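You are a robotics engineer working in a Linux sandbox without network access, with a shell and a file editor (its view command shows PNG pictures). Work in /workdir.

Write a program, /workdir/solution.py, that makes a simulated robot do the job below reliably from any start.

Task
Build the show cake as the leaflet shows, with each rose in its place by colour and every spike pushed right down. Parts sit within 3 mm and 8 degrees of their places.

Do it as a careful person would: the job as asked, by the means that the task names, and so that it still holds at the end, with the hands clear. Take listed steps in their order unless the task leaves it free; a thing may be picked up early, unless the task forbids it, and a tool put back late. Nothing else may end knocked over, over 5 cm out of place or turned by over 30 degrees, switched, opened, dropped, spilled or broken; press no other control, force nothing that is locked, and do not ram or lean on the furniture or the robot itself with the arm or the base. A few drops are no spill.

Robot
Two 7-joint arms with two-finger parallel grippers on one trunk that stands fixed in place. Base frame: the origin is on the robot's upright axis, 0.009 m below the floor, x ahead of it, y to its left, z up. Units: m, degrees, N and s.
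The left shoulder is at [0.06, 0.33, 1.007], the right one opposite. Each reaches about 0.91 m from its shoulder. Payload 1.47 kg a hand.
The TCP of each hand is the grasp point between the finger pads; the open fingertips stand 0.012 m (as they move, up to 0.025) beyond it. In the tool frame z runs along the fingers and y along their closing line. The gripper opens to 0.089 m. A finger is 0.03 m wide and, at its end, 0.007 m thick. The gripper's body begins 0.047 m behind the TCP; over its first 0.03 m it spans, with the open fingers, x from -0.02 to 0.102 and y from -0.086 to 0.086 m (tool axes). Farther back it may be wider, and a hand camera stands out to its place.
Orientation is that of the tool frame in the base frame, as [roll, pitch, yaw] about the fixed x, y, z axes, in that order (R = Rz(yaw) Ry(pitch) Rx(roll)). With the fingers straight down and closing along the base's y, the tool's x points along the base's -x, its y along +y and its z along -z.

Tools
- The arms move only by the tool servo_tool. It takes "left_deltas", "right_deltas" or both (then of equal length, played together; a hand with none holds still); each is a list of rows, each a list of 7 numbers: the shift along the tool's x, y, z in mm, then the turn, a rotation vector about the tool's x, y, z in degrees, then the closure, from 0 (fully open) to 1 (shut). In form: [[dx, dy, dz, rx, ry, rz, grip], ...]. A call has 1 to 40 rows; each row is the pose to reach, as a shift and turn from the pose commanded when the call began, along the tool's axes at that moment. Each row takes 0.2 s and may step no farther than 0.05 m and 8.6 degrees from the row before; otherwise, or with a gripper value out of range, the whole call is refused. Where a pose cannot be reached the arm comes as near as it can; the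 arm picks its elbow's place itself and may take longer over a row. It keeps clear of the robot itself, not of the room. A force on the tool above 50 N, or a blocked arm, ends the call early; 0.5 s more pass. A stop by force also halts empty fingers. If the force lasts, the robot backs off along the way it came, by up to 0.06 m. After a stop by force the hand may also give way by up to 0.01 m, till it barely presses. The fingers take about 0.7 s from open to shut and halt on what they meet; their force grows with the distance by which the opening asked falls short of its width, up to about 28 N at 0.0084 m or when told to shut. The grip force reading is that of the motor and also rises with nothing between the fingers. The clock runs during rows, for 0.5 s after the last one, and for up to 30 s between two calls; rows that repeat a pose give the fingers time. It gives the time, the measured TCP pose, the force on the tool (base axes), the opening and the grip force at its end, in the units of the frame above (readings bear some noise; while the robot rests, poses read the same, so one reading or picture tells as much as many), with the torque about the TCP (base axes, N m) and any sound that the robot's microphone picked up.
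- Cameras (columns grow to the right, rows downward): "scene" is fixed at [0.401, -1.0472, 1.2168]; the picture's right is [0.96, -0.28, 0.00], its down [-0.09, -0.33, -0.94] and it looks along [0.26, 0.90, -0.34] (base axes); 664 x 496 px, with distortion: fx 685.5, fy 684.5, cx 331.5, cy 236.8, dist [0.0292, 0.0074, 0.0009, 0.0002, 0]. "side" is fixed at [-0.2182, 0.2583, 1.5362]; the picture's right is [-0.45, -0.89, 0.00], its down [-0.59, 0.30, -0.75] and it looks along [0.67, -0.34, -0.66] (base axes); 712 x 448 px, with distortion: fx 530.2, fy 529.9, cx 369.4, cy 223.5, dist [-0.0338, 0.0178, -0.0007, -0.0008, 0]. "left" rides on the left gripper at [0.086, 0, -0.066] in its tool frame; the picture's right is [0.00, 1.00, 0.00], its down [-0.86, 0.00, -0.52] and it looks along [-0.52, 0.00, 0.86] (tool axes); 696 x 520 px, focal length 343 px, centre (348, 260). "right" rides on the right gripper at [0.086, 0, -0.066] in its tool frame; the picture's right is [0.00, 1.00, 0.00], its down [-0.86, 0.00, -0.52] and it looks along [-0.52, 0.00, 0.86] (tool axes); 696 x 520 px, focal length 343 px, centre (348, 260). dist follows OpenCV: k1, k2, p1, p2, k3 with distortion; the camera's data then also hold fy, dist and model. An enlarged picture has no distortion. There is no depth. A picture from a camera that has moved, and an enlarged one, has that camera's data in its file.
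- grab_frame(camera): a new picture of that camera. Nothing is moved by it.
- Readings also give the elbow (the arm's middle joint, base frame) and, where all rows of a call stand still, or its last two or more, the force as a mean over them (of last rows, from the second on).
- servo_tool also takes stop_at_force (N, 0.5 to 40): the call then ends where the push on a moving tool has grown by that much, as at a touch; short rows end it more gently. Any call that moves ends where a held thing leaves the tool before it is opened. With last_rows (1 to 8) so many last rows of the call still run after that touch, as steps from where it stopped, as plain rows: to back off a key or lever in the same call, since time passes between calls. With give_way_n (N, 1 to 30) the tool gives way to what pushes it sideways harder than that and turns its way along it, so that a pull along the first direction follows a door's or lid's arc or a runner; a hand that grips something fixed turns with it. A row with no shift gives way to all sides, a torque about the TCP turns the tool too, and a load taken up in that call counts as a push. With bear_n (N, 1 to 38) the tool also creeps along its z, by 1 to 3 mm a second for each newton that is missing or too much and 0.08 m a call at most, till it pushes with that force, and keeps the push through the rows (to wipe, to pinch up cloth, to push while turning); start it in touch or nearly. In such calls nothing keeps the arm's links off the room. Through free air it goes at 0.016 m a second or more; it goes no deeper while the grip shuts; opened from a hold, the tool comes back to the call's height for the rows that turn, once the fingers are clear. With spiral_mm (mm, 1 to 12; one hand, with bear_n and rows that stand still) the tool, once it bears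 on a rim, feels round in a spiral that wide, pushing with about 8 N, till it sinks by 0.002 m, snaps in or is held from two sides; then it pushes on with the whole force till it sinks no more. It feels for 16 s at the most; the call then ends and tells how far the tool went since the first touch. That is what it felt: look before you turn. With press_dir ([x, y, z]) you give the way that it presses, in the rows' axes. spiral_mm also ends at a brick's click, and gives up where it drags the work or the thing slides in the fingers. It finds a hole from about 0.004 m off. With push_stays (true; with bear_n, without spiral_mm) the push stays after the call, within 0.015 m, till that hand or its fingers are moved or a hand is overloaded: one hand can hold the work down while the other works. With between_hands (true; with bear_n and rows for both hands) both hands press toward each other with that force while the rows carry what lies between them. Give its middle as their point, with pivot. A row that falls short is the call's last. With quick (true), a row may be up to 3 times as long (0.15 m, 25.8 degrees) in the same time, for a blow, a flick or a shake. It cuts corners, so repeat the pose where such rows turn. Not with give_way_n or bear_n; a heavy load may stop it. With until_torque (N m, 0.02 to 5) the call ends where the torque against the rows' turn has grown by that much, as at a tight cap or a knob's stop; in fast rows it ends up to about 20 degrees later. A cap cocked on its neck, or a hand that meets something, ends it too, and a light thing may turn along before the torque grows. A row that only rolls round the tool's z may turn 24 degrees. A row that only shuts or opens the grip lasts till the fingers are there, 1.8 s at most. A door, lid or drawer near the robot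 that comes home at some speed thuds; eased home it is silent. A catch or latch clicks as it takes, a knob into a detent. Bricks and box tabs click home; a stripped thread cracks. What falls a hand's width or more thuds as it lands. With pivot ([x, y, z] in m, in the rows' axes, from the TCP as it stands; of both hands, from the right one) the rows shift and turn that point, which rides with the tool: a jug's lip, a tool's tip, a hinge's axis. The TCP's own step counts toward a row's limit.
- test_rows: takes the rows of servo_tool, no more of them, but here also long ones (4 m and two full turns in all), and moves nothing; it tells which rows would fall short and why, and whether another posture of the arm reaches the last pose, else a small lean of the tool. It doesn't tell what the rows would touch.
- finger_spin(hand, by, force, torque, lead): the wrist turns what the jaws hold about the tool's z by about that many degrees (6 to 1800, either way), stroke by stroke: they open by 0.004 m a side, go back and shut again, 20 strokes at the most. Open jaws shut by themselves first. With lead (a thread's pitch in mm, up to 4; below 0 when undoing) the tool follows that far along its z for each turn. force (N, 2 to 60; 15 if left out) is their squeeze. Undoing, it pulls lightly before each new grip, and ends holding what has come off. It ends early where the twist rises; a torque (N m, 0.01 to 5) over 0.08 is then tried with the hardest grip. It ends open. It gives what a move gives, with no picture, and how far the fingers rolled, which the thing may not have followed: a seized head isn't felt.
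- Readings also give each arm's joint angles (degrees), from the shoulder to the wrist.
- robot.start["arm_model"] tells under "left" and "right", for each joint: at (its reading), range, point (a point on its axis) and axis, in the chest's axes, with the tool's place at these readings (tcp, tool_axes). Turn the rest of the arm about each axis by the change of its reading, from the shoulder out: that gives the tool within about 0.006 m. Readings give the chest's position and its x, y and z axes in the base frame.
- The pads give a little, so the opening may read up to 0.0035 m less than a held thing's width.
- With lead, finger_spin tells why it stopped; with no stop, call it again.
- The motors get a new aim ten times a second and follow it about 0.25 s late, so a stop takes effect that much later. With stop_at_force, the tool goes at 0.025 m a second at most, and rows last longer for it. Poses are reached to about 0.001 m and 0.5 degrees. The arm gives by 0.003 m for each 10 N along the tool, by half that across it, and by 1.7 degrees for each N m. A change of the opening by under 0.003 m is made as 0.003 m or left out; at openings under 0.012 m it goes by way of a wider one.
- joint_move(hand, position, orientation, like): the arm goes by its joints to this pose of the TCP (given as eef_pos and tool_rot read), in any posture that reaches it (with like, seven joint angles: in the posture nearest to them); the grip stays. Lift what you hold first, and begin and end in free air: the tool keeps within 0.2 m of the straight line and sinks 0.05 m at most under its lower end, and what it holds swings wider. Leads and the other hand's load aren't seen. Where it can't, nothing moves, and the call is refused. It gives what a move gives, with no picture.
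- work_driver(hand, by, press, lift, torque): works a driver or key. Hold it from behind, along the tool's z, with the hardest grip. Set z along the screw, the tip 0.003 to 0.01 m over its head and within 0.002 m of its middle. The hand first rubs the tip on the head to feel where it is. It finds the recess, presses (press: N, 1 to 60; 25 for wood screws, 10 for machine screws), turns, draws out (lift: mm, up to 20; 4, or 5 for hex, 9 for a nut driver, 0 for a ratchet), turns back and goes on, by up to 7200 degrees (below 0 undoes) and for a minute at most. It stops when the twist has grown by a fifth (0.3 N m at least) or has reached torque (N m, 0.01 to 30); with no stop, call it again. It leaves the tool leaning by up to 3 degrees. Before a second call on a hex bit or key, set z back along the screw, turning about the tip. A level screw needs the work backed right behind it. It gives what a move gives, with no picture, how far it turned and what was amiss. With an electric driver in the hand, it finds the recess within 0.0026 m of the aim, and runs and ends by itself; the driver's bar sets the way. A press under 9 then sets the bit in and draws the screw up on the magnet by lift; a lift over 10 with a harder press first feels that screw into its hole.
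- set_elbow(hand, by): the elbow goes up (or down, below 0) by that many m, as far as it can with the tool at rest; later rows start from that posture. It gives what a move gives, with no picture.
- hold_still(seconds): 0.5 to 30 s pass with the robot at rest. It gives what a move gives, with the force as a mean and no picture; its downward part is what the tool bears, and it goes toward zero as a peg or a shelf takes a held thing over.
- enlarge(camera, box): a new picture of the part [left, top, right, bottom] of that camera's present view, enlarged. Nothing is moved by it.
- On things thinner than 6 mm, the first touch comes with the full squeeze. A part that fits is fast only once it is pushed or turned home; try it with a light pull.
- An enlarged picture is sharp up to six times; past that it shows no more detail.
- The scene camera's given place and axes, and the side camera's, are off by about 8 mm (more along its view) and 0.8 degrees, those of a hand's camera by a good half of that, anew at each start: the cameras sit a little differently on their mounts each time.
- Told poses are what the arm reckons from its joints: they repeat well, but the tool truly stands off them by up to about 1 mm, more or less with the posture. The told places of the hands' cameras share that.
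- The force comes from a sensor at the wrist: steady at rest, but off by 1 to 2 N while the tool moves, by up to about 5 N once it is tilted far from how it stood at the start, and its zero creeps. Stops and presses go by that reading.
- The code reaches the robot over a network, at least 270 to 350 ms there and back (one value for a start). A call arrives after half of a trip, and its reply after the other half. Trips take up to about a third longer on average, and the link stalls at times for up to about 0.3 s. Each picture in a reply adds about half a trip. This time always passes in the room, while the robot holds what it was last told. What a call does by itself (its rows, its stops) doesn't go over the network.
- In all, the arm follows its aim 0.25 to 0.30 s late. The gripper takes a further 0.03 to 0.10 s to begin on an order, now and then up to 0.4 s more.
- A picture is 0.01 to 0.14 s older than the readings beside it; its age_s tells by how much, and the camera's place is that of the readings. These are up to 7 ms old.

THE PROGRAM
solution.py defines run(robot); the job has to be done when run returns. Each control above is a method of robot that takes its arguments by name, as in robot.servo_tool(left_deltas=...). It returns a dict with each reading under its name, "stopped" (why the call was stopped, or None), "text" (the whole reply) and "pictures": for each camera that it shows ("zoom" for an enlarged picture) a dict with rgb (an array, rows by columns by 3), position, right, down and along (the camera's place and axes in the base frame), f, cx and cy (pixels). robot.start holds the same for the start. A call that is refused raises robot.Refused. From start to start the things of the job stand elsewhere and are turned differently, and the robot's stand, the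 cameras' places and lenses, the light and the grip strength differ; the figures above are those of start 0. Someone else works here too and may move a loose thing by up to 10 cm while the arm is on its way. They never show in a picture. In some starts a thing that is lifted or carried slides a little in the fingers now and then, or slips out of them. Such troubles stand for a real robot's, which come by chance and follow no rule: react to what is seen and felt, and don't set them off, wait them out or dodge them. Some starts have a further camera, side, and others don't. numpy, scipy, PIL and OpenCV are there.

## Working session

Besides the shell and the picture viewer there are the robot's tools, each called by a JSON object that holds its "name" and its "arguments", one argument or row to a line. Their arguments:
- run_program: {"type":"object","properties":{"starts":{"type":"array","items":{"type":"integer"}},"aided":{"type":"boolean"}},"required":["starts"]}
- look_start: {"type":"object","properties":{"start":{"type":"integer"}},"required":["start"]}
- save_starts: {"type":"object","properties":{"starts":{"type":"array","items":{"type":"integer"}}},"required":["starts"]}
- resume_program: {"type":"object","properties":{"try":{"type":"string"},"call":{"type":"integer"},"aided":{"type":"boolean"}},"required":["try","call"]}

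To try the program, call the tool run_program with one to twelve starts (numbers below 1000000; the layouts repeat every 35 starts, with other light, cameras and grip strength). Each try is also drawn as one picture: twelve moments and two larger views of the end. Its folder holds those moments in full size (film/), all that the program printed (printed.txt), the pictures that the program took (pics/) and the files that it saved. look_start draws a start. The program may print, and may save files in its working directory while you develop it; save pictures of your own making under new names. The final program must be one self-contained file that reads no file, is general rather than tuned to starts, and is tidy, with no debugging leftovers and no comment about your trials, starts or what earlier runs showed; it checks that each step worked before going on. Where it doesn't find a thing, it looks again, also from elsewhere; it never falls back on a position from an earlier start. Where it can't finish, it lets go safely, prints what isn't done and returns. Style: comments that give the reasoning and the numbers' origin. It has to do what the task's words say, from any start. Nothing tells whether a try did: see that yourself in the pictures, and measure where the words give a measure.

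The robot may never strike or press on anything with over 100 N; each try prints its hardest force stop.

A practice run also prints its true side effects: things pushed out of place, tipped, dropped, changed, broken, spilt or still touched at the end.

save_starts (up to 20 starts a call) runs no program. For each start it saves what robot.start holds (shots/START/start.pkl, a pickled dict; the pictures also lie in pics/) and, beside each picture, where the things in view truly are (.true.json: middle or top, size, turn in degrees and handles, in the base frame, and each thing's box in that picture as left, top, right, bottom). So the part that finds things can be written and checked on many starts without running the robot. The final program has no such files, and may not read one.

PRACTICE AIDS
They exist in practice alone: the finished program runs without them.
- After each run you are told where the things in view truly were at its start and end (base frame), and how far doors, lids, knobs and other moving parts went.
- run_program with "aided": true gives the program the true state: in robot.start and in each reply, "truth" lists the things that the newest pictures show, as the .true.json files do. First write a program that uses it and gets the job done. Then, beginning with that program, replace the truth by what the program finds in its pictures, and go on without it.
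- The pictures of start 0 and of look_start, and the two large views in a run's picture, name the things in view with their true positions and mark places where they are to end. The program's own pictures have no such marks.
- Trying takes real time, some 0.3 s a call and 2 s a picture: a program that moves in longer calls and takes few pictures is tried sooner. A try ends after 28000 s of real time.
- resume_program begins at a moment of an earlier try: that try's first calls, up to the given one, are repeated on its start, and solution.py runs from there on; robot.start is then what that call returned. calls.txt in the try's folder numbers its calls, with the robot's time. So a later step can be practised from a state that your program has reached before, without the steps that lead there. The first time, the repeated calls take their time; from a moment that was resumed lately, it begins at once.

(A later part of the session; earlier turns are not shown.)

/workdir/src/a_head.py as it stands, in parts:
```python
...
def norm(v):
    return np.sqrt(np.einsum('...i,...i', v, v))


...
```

View /workdir/runs/046_start713837/film.png

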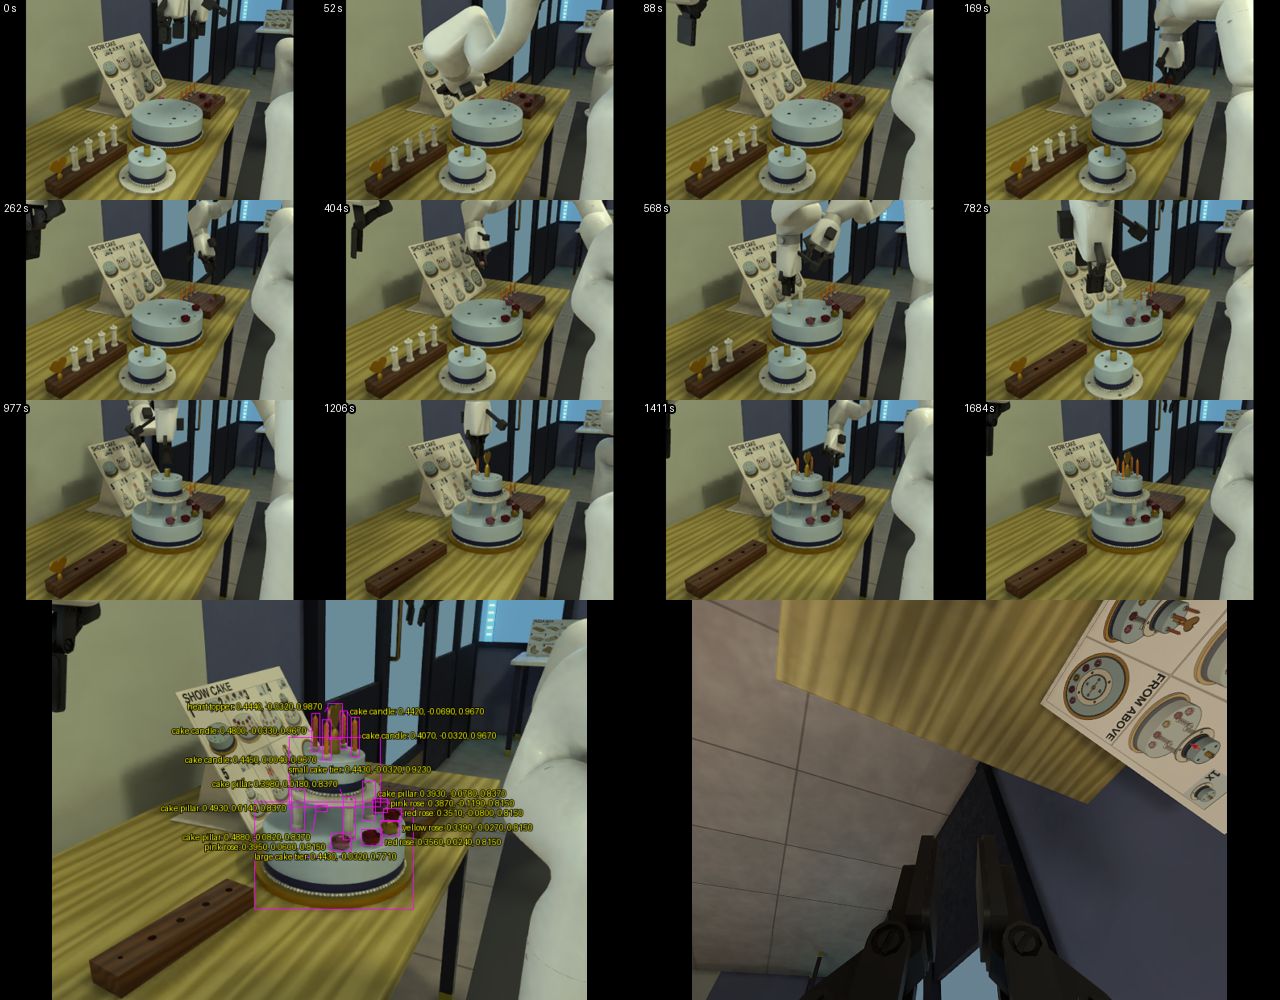

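View /workdir/runs/046_start255744/film.png

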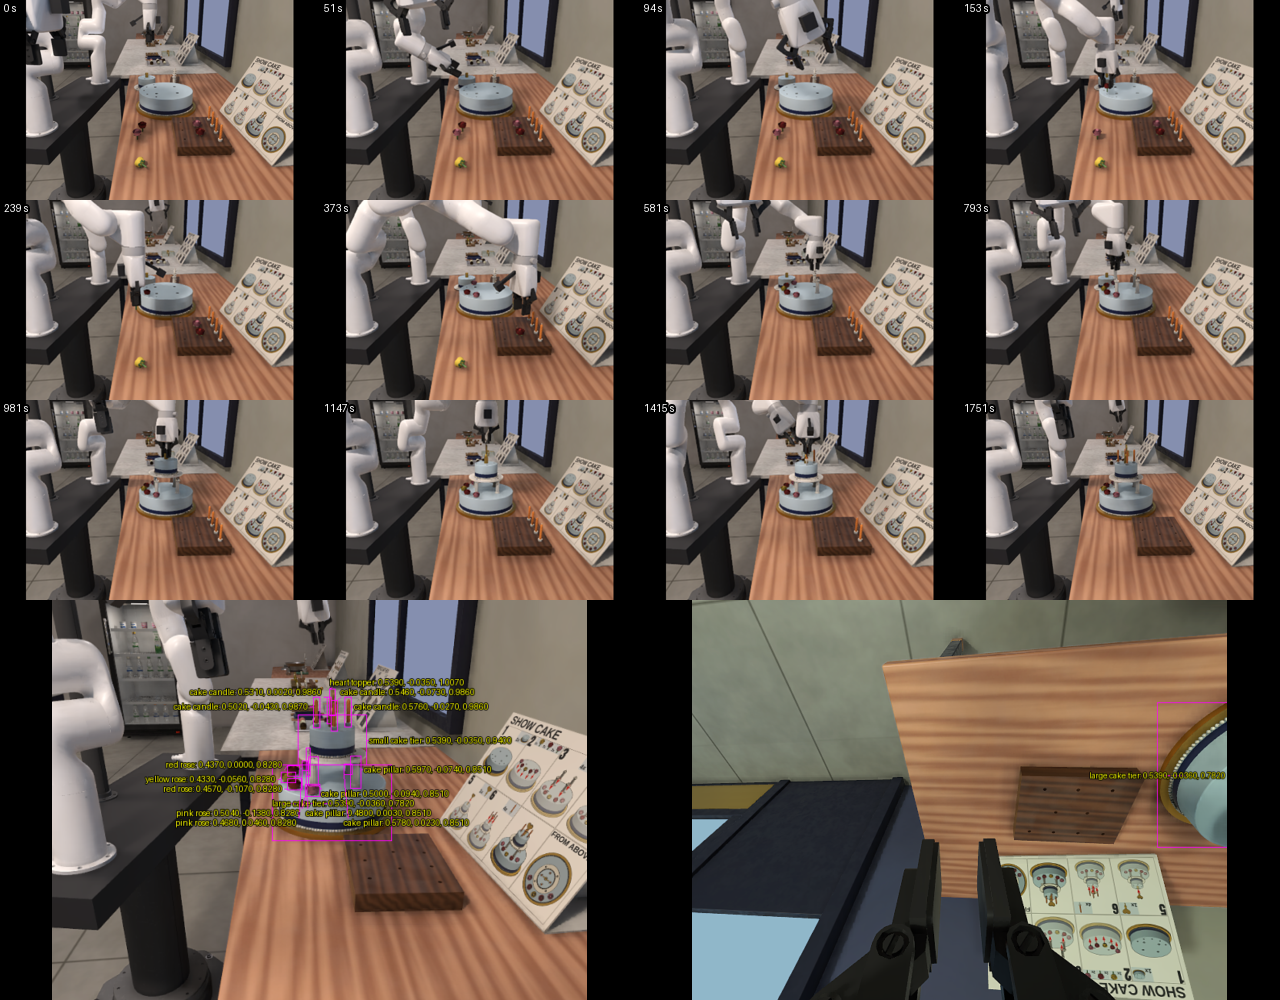

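```bash
cd /workdir && cat > /tmp/chk.py <<'EOF'
import numpy as np
D={
402777:dict(T=(.505,-.035,.773,-103),P=[(.45,-.07,.838),(.471,.02,.838),(.54,-.09,.838),(.56,0,.838)],R=[(.437,-.109,.817),(.409,-.065,.817),(.407,-.013,.817),(.431,.033,.817),(.475,.061,.817)],S=(.506,-.036,.921,167),C=[(.513,-.001,.964),(.497,-.07,.964),(.54,-.044,.964),(.472,-.028,.964)],H=(.506,-.036,.983,-102)),
713837:dict(T=(.443,-.032,.771,-93),P=[(.398,.018,.837),(.393,-.078,.837),(.493,.014,.837),(.488,-.082,.837)],R=[(.387,-.119,.815),(.351,-.08,.815),(.339,-.027,.815),(.356,.024,.815),(.395,.06,.815)],S=(.443,-.032,.923,-2),C=[(.48,-.033,.967),(.442,-.069,.967),(.445,.004,.967),(.407,-.032,.967)],H=(.444,-.032,.987,-93)),
250932:dict(T=(.504,-.261,.765,-104),P=[(.469,-.203,.832),(.446,-.297,.832),(.562,-.226,.832),(.539,-.319,.832)],R=[(.474,-.161,.81),(.428,-.189,.81),(.402,-.236,.81),(.403,-.29,.81),(.432,-.337,.81)],S=(.504,-.262,.919,76),C=[(.539,-.272,.963),(.496,-.297,.963),(.513,-.227,.963),(.47,-.254,.963)],H=(.504,-.262,.983,-103)),
622928:dict(T=(.62,-.079,.781,17),P=[(.565,-.049,.844),(.677,-.108,.844),(.65,-.023,.844),(.591,-.135,.844)],R=[(.716,-.101,.823),(.692,-.146,.823),(.649,-.172,.823),(.598,-.175,.823),(.554,-.151,.823)],S=(.621,-.078,.924,107),C=[(.611,-.046,.966),(.654,-.069,.966),(.631,-.111,.966),(.588,-.089,.966)],H=(.621,-.078,.985,-163)),
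546959:dict(T=(.521,-.016,.768,-82),P=[(.466,.026,.836),(.577,-.058,.836),(.564,.039,.836),(.479,-.071,.836)],R=[(.456,.069,.814),(.422,.025,.814),(.415,-.03,.814),(.437,-.081,.814),(.481,-.115,.814)],S=(.521,-.016,.924,97),C=[(.526,-.052,.97),(.559,-.011,.97),(.516,.021,.97),(.485,-.02,.97)],H=(.522,-.016,.99,-82)),
558118:dict(T=(.581,-.031,.779,-67),P=[(.521,-.007,.843),(.556,-.091,.843),(.605,.028,.843),(.641,-.055,.843)],R=[(.501,.029,.822),(.521,-.111,.822),(.489,-.07,.822),(.482,-.019,.822),(.569,-.13,.822)],S=(.58,-.031,.925,-67),C=[(.613,-.017,.968),(.593,-.063,.968),(.567,.002,.968),(.548,-.044,.968)],H=(.58,-.031,.987,-69)),
255744:dict(T=(.539,-.036,.782,-79),P=[(.48,.003,.851),(.5,-.094,.851),(.578,.023,.851),(.597,-.074,.851)],R=[(.504,-.138,.828),(.457,-.107,.828),(.433,-.056,.828),(.437,0,.828),(.468,.046,.828)],S=(.539,-.035,.94,102),C=[(.576,-.027,.986),(.546,-.073,.986),(.531,.002,.986),(.502,-.043,.987)],H=(.539,-.035,1.007,-80)),
661025:dict(T=(.548,-.055,.769,-82),P=[(.493,-.014,.837),(.507,-.11,.837),(.603,-.096,.837),(.589,0,.837)],R=[(.483,.029,.815),(.45,-.015,.815),(.443,-.07,.815),(.464,-.12,.815),(.509,-.153,.815)],S=(.548,-.056,.925,98),C=[(.584,-.05,.97),(.553,-.092,.97),(.512,-.061,.97),(.543,-.019,.97)],H=(.548,-.056,.99,-82)),
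867275:dict(T=(.549,.027,.765,-91),P=[(.502,-.018,.829),(.504,.074,.829),(.594,-.02,.829),(.596,.072,.829)],R=[(.501,.115,.808),(.462,-.022,.808),(.449,.029,.808),(.464,.079,.808),(.498,-.059,.808)],S=(.55,.028,.911,-1),C=[(.549,-.008,.954),(.551,.063,.954),(.585,.027,.954),(.515,.028,.954)],H=(.55,.027,.973,-94)),
882405:dict(T=(.462,.055,.772,-84),P=[(.418,.002,.84),(.408,.098,.84),(.515,.012,.84),(.505,.109,.84)],R=[(.399,.141,.818),(.376,-.007,.818),(.356,.044,.818),(.365,.098,.818),(.419,-.041,.818)],S=(.462,.055,.927,-174),C=[(.466,.018,.972),(.458,.092,.972),(.498,.059,.973),(.426,.051,.972)],H=(.462,.055,.992,-84)),
888311:dict(T=(.568,.048,.778,-79),P=[(.514,.085,.842),(.604,.101,.842),(.621,.012,.842),(.531,-.005,.842)],R=[(.502,.123,.821),(.473,.081,.821),(.47,.029,.821),(.493,-.017,.821),(.535,-.046,.821)],S=(.568,.048,.924,11),C=[(.602,.055,.966),(.562,.08,.967),(.575,.014,.966),(.534,.042,.966)],H=(.568,.048,.985,-80)),
}
for k,d in D.items():
    c=np.array(d['T'][:3]);y=d['T'][3]
    R=np.array(d['R'])-c; s=np.hypot(R[:,0],R[:,1]).mean()/.102
    def at(r,a,z): return s*np.array([r*np.cos(np.radians(y+a)),r*np.sin(np.radians(y+a)),z])
    opts=[(-150,-30),(-120,-60),(-90,),(-120,-60),(-150,-30)]
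    er=max(min(np.linalg.norm(r-at(.102,a,.0437)) for a in o) for r,o in zip(R,opts))
    ep=max(min(np.linalg.norm(p-c-at(.066,a,.0652)) for a in (45,135,225,315)) for p in np.array(d['P']))
    ec=max(min(np.linalg.norm(p-c-at(.0355,a,.193)) for a in (0,90,180,270)) for p in np.array(d['C']))
    es=np.linalg.norm(np.array(d['S'][:3])-c-at(0,0,.1493)); eh=np.linalg.norm(np.array(d['H'][:3])-c-at(0,0,.2122))
    print(k,'s %.3f'%s,'mm: rose %.1f pillar %.1f tier %.1f candle %.1f heart %.1f'%tuple(1e3*np.array([er,ep,es,ec,eh])),'deg: tier',(d['S'][3]-y+45)%90-45,'heart',(d['H'][3]-y+90)%180-90)
EOF
python3 /tmp/chk.py; for s in 713837 255744; do echo == $s; ls runs/046_start$s/pics | grep -v json | tr '\n' ' ' | cut -c1-200; ls runs/046_start$s/pics | wc -l; awk '$2>780 && $2<1000' runs/046_start$s/calls.txt | awk '{printf "%s:%s:%s ",$1,$2,substr($4,1,5)}'; echo; done; cat mont.py | head -20
```

```text
402777 s 0.985 mm: rose 1.2 pillar 0.9 tier 1.7 candle 1.7 heart 1.7 deg: tier 0 heart 1
713837 s 1.017 mm: rose 1.1 pillar 1.1 tier 0.2 candle 1.9 heart 1.0 deg: tier 1 heart 0
250932 s 1.027 mm: rose 1.3 pillar 1.1 tier 1.2 candle 2.3 heart 1.0 deg: tier 0 heart 1
622928 s 0.962 mm: rose 0.9 pillar 1.3 tier 1.5 candle 1.5 heart 1.4 deg: tier 0 heart 0
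546959 s 1.047 mm: rose 1.2 pillar 1.4 tier 0.3 candle 1.4 heart 1.0 deg: tier -1 heart 0
558118 s 0.979 mm: rose 0.3 pillar 1.0 tier 1.0 candle 1.6 heart 1.0 deg: tier 0 heart -2
255744 s 1.060 mm: rose 0.9 pillar 1.1 tier 1.0 candle 1.9 heart 1.0 deg: tier 1 heart -1
661025 s 1.039 mm: rose 1.0 pillar 0.4 tier 1.3 candle 1.1 heart 1.1 deg: tier 0 heart 0
867275 s 0.980 mm: rose 0.9 pillar 0.5 tier 1.4 candle 1.9 heart 1.0 deg: tier 0 heart -3
882405 s 1.040 mm: rose 1.1 pillar 0.9 tier 0.3 candle 1.1 heart 0.7 deg: tier 0 heart 0
888311 s 0.979 mm: rose 0.8 pillar 1.1 tier 0.1 candle 2.2 heart 0.7 deg: tier 0 heart -1
== 713837
000_left.png 000_right.png 000_scene.png 000_side.png 003_right.png 006_right.png 009_zoom.png 010_right.png 012_zoom.png 015_zoom.png 017_zoom.png 020_zoom.png 022_zoom.png 025_zoom.png 027_zoom.png 
390
398:781.8:joint 399:782.1:grab_ 400:783.9:joint 401:784.2:grab_ 402:787.1:joint 403:787.4:grab_ 404:790.3:joint 405:790.6:grab_ 406:793.1:joint 407:795.6:servo 408:798.0:joint 409:798.4:grab_ 410:800.6:joint 411:801.0:grab_ 412:803.5:joint 413:803.8:grab_ 414:805.8:joint 415:806.1:grab_ 416:808.2:joint 417:808.5:grab_ 418:811.2:joint 419:811.5:grab_ 420:814.5:joint 421:814.8:grab_ 422:817.0:joint 423:817.4:grab_ 424:824.7:joint 425:827.4:joint 426:828.5:joint 427:828.8:enlar 428:830.6:joint 429:832.3:joint 430:833.5:joint 431:833.9:enlar 432:836.8:servo 433:839.5:joint 434:840.5:joint 435:840.9:enlar 436:842.5:servo 437:845.8:servo 438:847.8:servo 439:850.3:servo 440:852.0:joint 441:853.9:joint 442:855.9:servo 443:856.3:enlar 444:856.9:grab_ 445:859.4:joint 446:859.7:enlar 447:867.9:joint 448:870.5:joint 449:870.9:enlar 450:879.6:joint 451:882.7:joint 452:885.5:joint 453:887.7:joint 454:888.1:enlar 455:893.4:joint 456:893.7:enlar 457:896.7:servo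 458:898.0:servo 459:899.9:hold_ 460:903.3:servo 461:905.0:servo 462:907.5:servo 463:910.5:joint 464:910.9:enlar 465:927.5:joint 466:927.8:enlar 467:959.2:joint 468:962.4:joint 469:964.5:joint 470:968.9:joint 471:969.3:enlar 472:972.6:joint 473:975.2:joint 474:977.1:joint 475:977.4:enlar 476:980.7:joint 477:984.2:joint 478:985.8:joint 479:986.1:enlar 480:989.2:joint 481:989.5:enlar 482:991.8:servo 483:996.4:joint 484:997.6:joint 485:997.9:enlar 486:999.4:servo 
== 255744
000_left.png 000_right.png 000_scene.png 000_side.png 004_right.png 006_zoom.png 007_right.png 010_zoom.png 012_zoom.png 014_zoom.png 017_zoom.png 020_zoom.png 022_zoom.png 024_zoom.png 028_zoom.png 0
410
372:780.7:servo 373:783.1:servo 374:785.7:servo 375:787.3:joint 376:789.3:joint 377:793.3:servo 378:795.0:servo 379:795.3:enlar 380:799.9:joint 381:800.2:enlar 382:804.2:joint 383:808.1:joint 384:809.9:joint 385:810.2:enlar 386:812.3:servo 387:813.4:servo 388:815.2:hold_ 389:822.5:servo 390:824.7:servo 391:827.2:servo 392:827.5:enlar 393:828.1:enlar 394:830.6:joint 395:833.0:joint 396:834.2:joint 397:834.5:enlar 398:837.0:joint 399:837.4:enlar 400:840.1:servo 401:842.6:joint 402:843.7:joint 403:844.0:enlar 404:845.5:servo 405:848.8:servo 406:851.2:servo 407:853.8:servo 408:855.9:servo 409:857.2:joint 410:860.0:joint 411:860.3:grab_ 412:862.9:joint 413:863.2:grab_ 414:864.8:joint 415:865.2:grab_ 416:868.2:joint 417:868.6:grab_ 418:870.6:joint 419:870.9:grab_ 420:873.7:joint 421:874.0:grab_ 422:876.8:joint 423:877.1:grab_ 424:880.0:joint 425:881.7:servo 426:883.9:joint 427:884.2:grab_ 428:886.4:joint 429:886.7:grab_ 430:889.1:joint 431:889.4:grab_ 432:891.5:joint 433:891.8:grab_ 434:893.8:joint 435:894.1:grab_ 436:896.1:joint 437:896.5:grab_ 438:898.9:joint 439:899.2:grab_ 440:901.7:joint 441:902.0:grab_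 442:910.6:joint 443:913.8:joint 444:914.1:enlar 445:916.2:joint 446:916.5:enlar 447:919.5:servo 448:922.8:joint 449:923.2:enlar 450:924.8:servo 451:927.8:servo 452:930.1:servo 453:932.3:servo 454:934.1:joint 455:936.6:joint 456:938.7:servo 457:939.0:enlar 458:939.5:grab_ 459:941.9:joint 460:942.2:enlar 461:950.7:joint 462:953.6:joint 463:955.8:joint 464:956.1:enlar 465:975.0:joint 466:980.6:joint 467:982.5:joint 468:982.9:enlar 469:996.8:joint 470:998.7:joint 
import sys,cv2,numpy as np
def mont(files,out,cols=2,scale=1.0,label=True):
    ims=[]
    for f in files:
        im=cv2.imread(f) if isinstance(f,str) else f.copy()
        if scale!=1: im=cv2.resize(im,None,fx=scale,fy=scale,interpolation=cv2.INTER_AREA if scale<1 else cv2.INTER_CUBIC)
        if label and isinstance(f,str): cv2.putText(im,'/'.join([f.split('/')[-3][-9:] if f.count('/')>1 else '',f.split('/')[-1][:-4]]),(3,12),0,0.4,(0,255,0),1)
        ims.append(im)
    h=max(i.shape[0] for i in ims);w=max(i.shape[1] for i in ims)
    rows=(len(ims)+cols-1)//cols
    M=np.zeros((rows*h,cols*w,3),np.uint8)
    for k,i in enumerate(ims):
        M[k//cols*h:k//cols*h+i.shape[0],k%cols*w:k%cols*w+i.shape[1]]=i
    cv2.imwrite(out,M)
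if __name__=='__main__':
    mont(sys.argv[4:],sys.argv[1],int(sys.argv[2]),float(sys.argv[3]))
```

```bash
cd /workdir && grep -n "def .*tier" solution.py; sed -n '825,845p' solution.py
```

```text
1159:def spot_large_tier(view, height):
1169:def sight_holes(arm, tier):
1209:def calibrate(arms, sightings, tier):
1375:    def tier(self, place):
1418:    def follow_small_tier(self, views):
1831:def tier_sights(tier, cake):
1865:    def find_large_tier(self):
    def carried(self):
        return self.held.posed(self.pose @ self.held.pose)

    def hand(self):
        return Thing(hand_shape(round(self.opening / MM)), self.pose)

    def call(self, name, **arguments):
        try:
            reply = getattr(self.robot, name)(**arguments)
        except self.robot.Refused as refusal:
            raise Refusal(f'{name} was refused: {refusal}')
        self.readings.update(reply)
        for arm in (self, self.other):
            if arm.held and arm.opening < arm.held_width / 2:
                lost, arm.held = arm.held.shape.name, None
                raise Surprise(f'the {lost} has left the {arm.side} hand')
        return reply

    # Short, straight moves.

    def rows(self, rows, **options):
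```

```bash
cd /workdir && awk '$2>735 && $2<785' runs/046_start713837/calls.txt | tr '\n' ';'; echo; python3 - <<'EOF'
import glob,json,os
for s in (713837,255744):
    fs=sorted(glob.glob(f'runs/046_start{s}/pics/*.png'))
    print(s,[os.path.basename(f)[:-4] for f in fs if 330<int(os.path.basename(f).split('_')[0])<560])
EOF
ls runs/046_start713837/film; grep -n "class SmallTier" -A75 solution.py | head -130
```

```text
370 736.2 s servo_tool;371 736.5 s enlarge;372 737.1 s enlarge;373 740.7 s joint_move;374 742.7 s joint_move;375 743.8 s joint_move;376 744.2 s enlarge;377 745.9 s joint_move;378 747.8 s joint_move;379 749.0 s joint_move;380 749.3 s enlarge;381 752.2 s servo_tool;382 753.4 s joint_move;383 755.8 s joint_move;384 757.1 s joint_move;385 757.4 s enlarge;386 759.0 s servo_tool;387 762.3 s servo_tool;388 765.0 s servo_tool;389 767.5 s servo_tool;390 769.3 s servo_tool;391 770.6 s joint_move;392 773.1 s joint_move;393 773.4 s grab_frame;394 776.0 s joint_move;395 776.3 s grab_frame;396 778.2 s joint_move;397 778.5 s grab_frame;398 781.8 s joint_move;399 782.1 s grab_frame;400 783.9 s joint_move;401 784.2 s grab_frame;
713837 ['331_zoom', '333_zoom', '341_zoom', '343_zoom', '348_zoom', '352_zoom', '355_zoom', '358_zoom', '368_zoom', '370_zoom', '374_zoom', '381_zoom', '383_zoom', '389_zoom', '391_zoom', '394_zoom', '404_zoom', '406_zoom', '410_zoom', '419_zoom', '420_zoom', '425_zoom', '429_zoom', '434_zoom', '442_left', '444_left', '446_left', '449_left', '451_left', '453_left', '455_left', '459_right', '461_right', '463_right', '465_right', '467_right', '469_right', '471_right', '473_right', '478_zoom', '482_zoom', '486_zoom', '494_zoom', '495_left', '497_zoom', '501_zoom', '506_zoom', '508_zoom', '516_zoom', '519_zoom', '527_zoom', '532_zoom', '536_zoom',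 '538_zoom', '542_zoom', '550_zoom', '554_zoom']
255744 ['333_zoom', '337_zoom', '339_zoom', '343_zoom', '352_zoom', '355_zoom', '361_zoom', '368_zoom', '369_zoom', '375_zoom', '379_zoom', '381_zoom', '384_zoom', '394_zoom', '396_zoom', '403_zoom', '405_zoom', '407_zoom', '410_zoom', '415_zoom', '417_zoom', '420_zoom', '430_zoom', '432_zoom', '436_zoom', '443_zoom', '444_zoom', '448_zoom', '451_zoom', '455_zoom', '463_left', '465_left', '467_left', '469_left', '471_left', '473_left', '475_left', '480_right', '482_right', '484_right', '486_right', '488_right', '490_right', '492_right', '494_right', '497_zoom', '499_zoom', '502_zoom', '511_zoom', '512_left', '514_zoom', '518_zoom', '523_zoom', '527_zoom', '538_zoom', '543_zoom', '547_zoom', '551_zoom', '556_zoom', '558_zoom']
00_0s.png
01_52s.png
02_88s.png
03_169s.png
04_262s.png
05_404s.png
06_568s.png
07_782s.png
08_977s.png
09_1206s.png
10_1411s.png
11_1684s.png
```

```bash
cd /workdir && a=runs/046_start713837; b=runs/046_start255744; python3 mont.py /tmp/slip.png 4 0.5 $a/film/06_568s.png $a/film/07_782s.png $a/pics/434_zoom.png $a/pics/486_zoom.png $b/pics/455_zoom.png $b/pics/502_zoom.png $b/pics/465_left.png $b/pics/469_left.png; grep -n "small" solution.py | head -60
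```

```text
318:        """Its corners and its axis as small balls, for when it is carried."""
452:SMALL_TIER = Kind('small tier', [
701:    """A small tier at its true yaw. Only its holes show that, too small to draw a fit from afar."""
1311:PEG_TIPS = LARGE_TOP + 70 * MM  # of the pillars: there the small tier's sockets begin to take them
1312:TIER_PLACE = Place('the small tier', SMALL_TIER, LARGE_TIER, (0, 0, PEG_TIPS))
1352:        berth = 0.28  # that move, half a hand and half a small tier
1418:    def follow_small_tier(self, views):
1419:        """If the small tier has left the pillars, it is to do again with all that was on it."""
1528:        self.follow_small_tier(views)
1813:    # Noise can pass for a small tilt, so a slide counts only if it fits clearly better.
1832:    """What has to be in view to measure the small tier: its holes, and the pillars under it."""
2163:        # The small tier would tip, and the heart's thin edge could wedge between the fingertips.
```

View /tmp/slip.png

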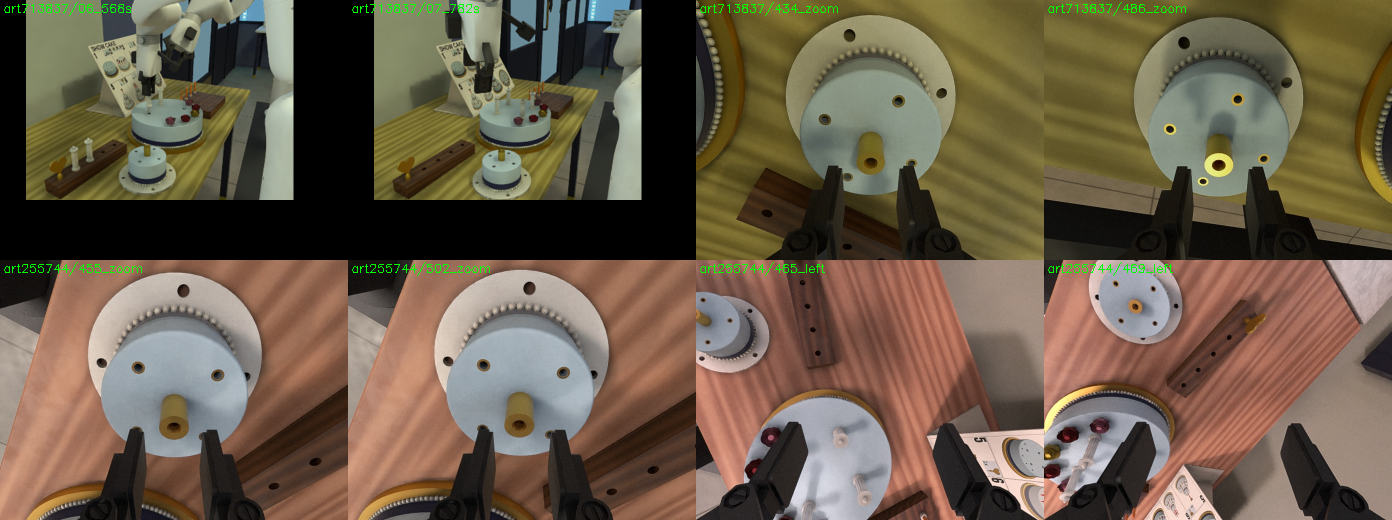

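```bash
cd /workdir && cmp solution.py runs/046_start888311/solution.py && echo "same file as tested"; sed -n '1,40p' solution.py; n=$(grep -n "def pick" solution.py | head -1 | cut -d: -f1); grep -n "    def " solution.py | sed -n '/find_large_tier/,$p'; [ -n "$n" ] && sed -n "${n},$((n+60))p" solution.py; tail -60 solution.py
```

```text
same file as tested
"""Build the show cake of the leaflet."""
import collections
import functools
import itertools

import cv2
import numpy as np
from scipy.optimize import least_squares
from scipy.spatial import ConvexHull
from scipy.spatial.transform import Rotation

MM = 0.001
UP = np.array([0.0, 0.0, 1.0])


class Setback(Exception):
    """A step did not work; the caller may try again or give up safely."""


class Refusal(Setback):
    """The robot did not take a call, and nothing moved."""


class Surprise(Setback):
    """Something is not where it was thought to be: the table needs a new look."""


# ---------------------------------------------------------------- geometry

def unit(v):
    v = np.asarray(v, float)
    return v / np.maximum(norm(v), 1e-12)[..., None]


def norm(v):
    return np.sqrt(np.einsum('...i,...i', v, v))


def frame(p=(0, 0, 0), axes=np.eye(3)):
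    """A pose as a 4 x 4 matrix, or a stack of them."""
1865:    def find_large_tier(self):
1877:    def get_bearings(self):
1889:    def survey(self):
1910:    def inspect(self, part):
1937:    def anchored(self, view, place, part):
1953:    def cake_gone(self, arm, part):
1958:    def watch(self, arm, place, part, sights, radius, fit, sides=2):
1967:        def helps(view):
2006:    def approach(self, plan):
2011:    def pick(self, plan, part):
2041:    def carry(self, arm, goals):
2054:        def roomy(i):
2065:    def let_go(self, arm):
2071:    def lay_down(self, arm, goals):
2077:    def relay(self, part, anyhow=False):
2087:    def line_up(self, arm, place, sides):
2106:    def push_in(self, arm, tool, full):
2129:    def insert(self, arm, place):
2158:    def press(self, part, force):
2178:    def check(self, arm, place):
2203:    def seat(self, plan, part, place):
2214:    def add_a_part(self, places):
2222:        def awkwardness(part):
2250:    def empty_hands(self):
2256:    def build(self):
    def pick(self, plan, part):
        arm, rise = plan.arm, headroom(part, plan.tool)
        if not part.shape.period:
            part.pose = plan.tool @ inverse(plan.grasp.pose)
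        self.approach(plan)
        # A last look: it may have been moved while the hand was on its way.
        views = [arm.close_up(part.middle, part.shape.radius + 0.015)]
        others = self.table.things(part)
        move = best_move([part], views, others, frame(part.middle), [3 * MM] * 2 + [0] * 4, 3 * MM)
        part.pose = move @ part.pose
        share, length = agreement([part], views, others)
        if share < 0.3 and length > 20 or norm(move[:3, 3]) > 6 * MM:
            raise Surprise(f'the {part.shape.name} has been moved')
        tool = move @ plan.tool
        try:
            if (arm.slide_to(shifted(tool, 0.8 * rise * UP), 5 * MM, stop_at_force=TOUCH)['stopped']
                    or arm.slide_to(tool, 3 * MM, stop_at_force=TOUCH)['stopped']):
                if arm.pose[2, 3] > tool[2, 3] + 3 * MM:
                    raise Surprise(f'the fingers met something over the {part.shape.name}')
                arm.slide(MM * UP)
            arm.set_opening(0, rows=4)
            if not 0.6 * plan.grasp.width < arm.opening < plan.grasp.width + 5 * MM:
                arm.set_opening(plan.opening)
                raise Surprise(f'the fingers missed the {part.shape.name}')
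            self.table.loose.remove(part)
            arm.failed_poses.pop()
            arm.held, arm.held_width = part.posed(inverse(arm.pose) @ part.pose), arm.opening
        finally:
            arm.slide((tool[2, 3] + rise - arm.pose[2, 3]) * UP, 6 * MM)

    def carry(self, arm, goals):
        """Bring what the arm holds over the best of the goals, and tell which."""
        tools, rise = goals.poses @ inverse(arm.held.pose), headroom(arm.carried, arm.pose)
        if not len(tools):
            raise Setback('there is no room on the table')
        obstacles = nearby(self.table.obstacles(), tools[:, :3, 3])
        # The part never sits just as planned, so the fingers may have to do with less room.
        openings = arm.opening, arm.opening + RELEASE
        costs, postures = landings(arm, tools, openings, obstacles, rise, least=-MM)
        costs += goals.costs + 0.1 * np.abs(postures - arm.joints).max(1)
        fitting = goals.spins % (arm.held.shape.period or 1) == 0
        order = [i for i in np.argsort(costs) if costs[i] < np.inf and fitting[i]]

        def roomy(i):
            """The posture over a goal, a little aside if the load would pass close by something."""
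            poses = shifted(tools[i], np.r_[[rise * UP], ring(0.018, range(0, 360, 30), rise)])
            gaps = np.min([clearance(obstacles, *placed(shifted(poses, height * UP), arm.balls()))
                           for height in (0, 0.02, 0.04, 0.06)], 0)
            q, arrived = arm.chain.solve(poses, postures[i])
            return q[0 if gaps[0] > 8 * MM else np.argmax(gaps + arrived)]

        arm.other.park()
        return goals.poses[order[arm.travel_to_any(map(roomy, order))]]

    def let_go(self, arm):
        part, arm.held = arm.carried, None
        arm.set_opening(max(arm.opening + RELEASE, 14 * MM), rows=3)
        arm.slide(headroom(part, arm.pose) * UP, 6 * MM)
        return part

    def lay_down(self, arm, goals):
            suited = [place for place in places if place.kind is part.shape]
            suited.sort(key=lambda place: (not part.overlaps(table.home(place)),
                                           -norm(table.mouth(place))))
            for place in suited:
                home = table.home(place)
                wrong = fault(part, home)
                if not wrong or wrong == PROUD and place not in self.jammed:  # it is in already
                    table.loose.remove(part)
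                    return self.check(self.nearest_arm(part), place)
                plan = plan_transfer(self.arms, part, seat_goals(home), table.obstacles(part))
                if plan:
                    return self.seat(plan, part, place)
            # No one grasp will do, as for a rose on its head: lay it down better first.
            if suited and self.relay(part):
                return
        # All are hemmed in: get one out into the open, by its spike if need be.
        if not any(self.relay(part, anyhow=True) for part in parts):
            raise Surprise(f'no hand can take the part for {places[0].name}')

    def empty_hands(self):
        for arm in self.arms:
            if arm.held:
                goals = rest_goals(self.table, arm.carried, arm.chain.shoulder, anyhow=True)
                self.lay_down(arm, goals)

    def build(self):
        """Work through the steps. After a setback, go on from whatever the cameras then show."""
        stale, failures, most = True, 0, 0
        while self.table.open_places() and failures <= 10:
            try:
                self.empty_hands()
                if not self.table.cake:
                    self.get_bearings()
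                if stale:
                    self.survey()
                    stale = False
                self.add_a_part(self.table.open_places())
                if not self.table.open_places():
                    # The heart turns easily, and two candles bring the fingers close by it.
                    self.check(self.nearest_arm(self.table.seated.pop(HEART_PLACE)), HEART_PLACE)
            except Setback as setback:
                print(f'Setback: {setback}.')
                stale |= isinstance(setback, Surprise)
            except (ValueError, IndexError, cv2.error) as error:
                print(f'Setback: what the cameras show makes no sense ({error}).')
                stale = True
            failures = 0 if len(self.table.seated) > most else failures + 1
            most = max(most, len(self.table.seated))


def run(robot):
    job = Job(robot)
    job.build()
    for tidy in (job.empty_hands, job.left.park, job.right.park):
        try:
            tidy()
        except Setback as setback:
            print(f'Setback: {setback}.')
    undone = [place.name for place in PLACES if place not in job.table.seated]
    print('Not done: ' + ', '.join(undone) if undone else 'The cake is built.')
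```

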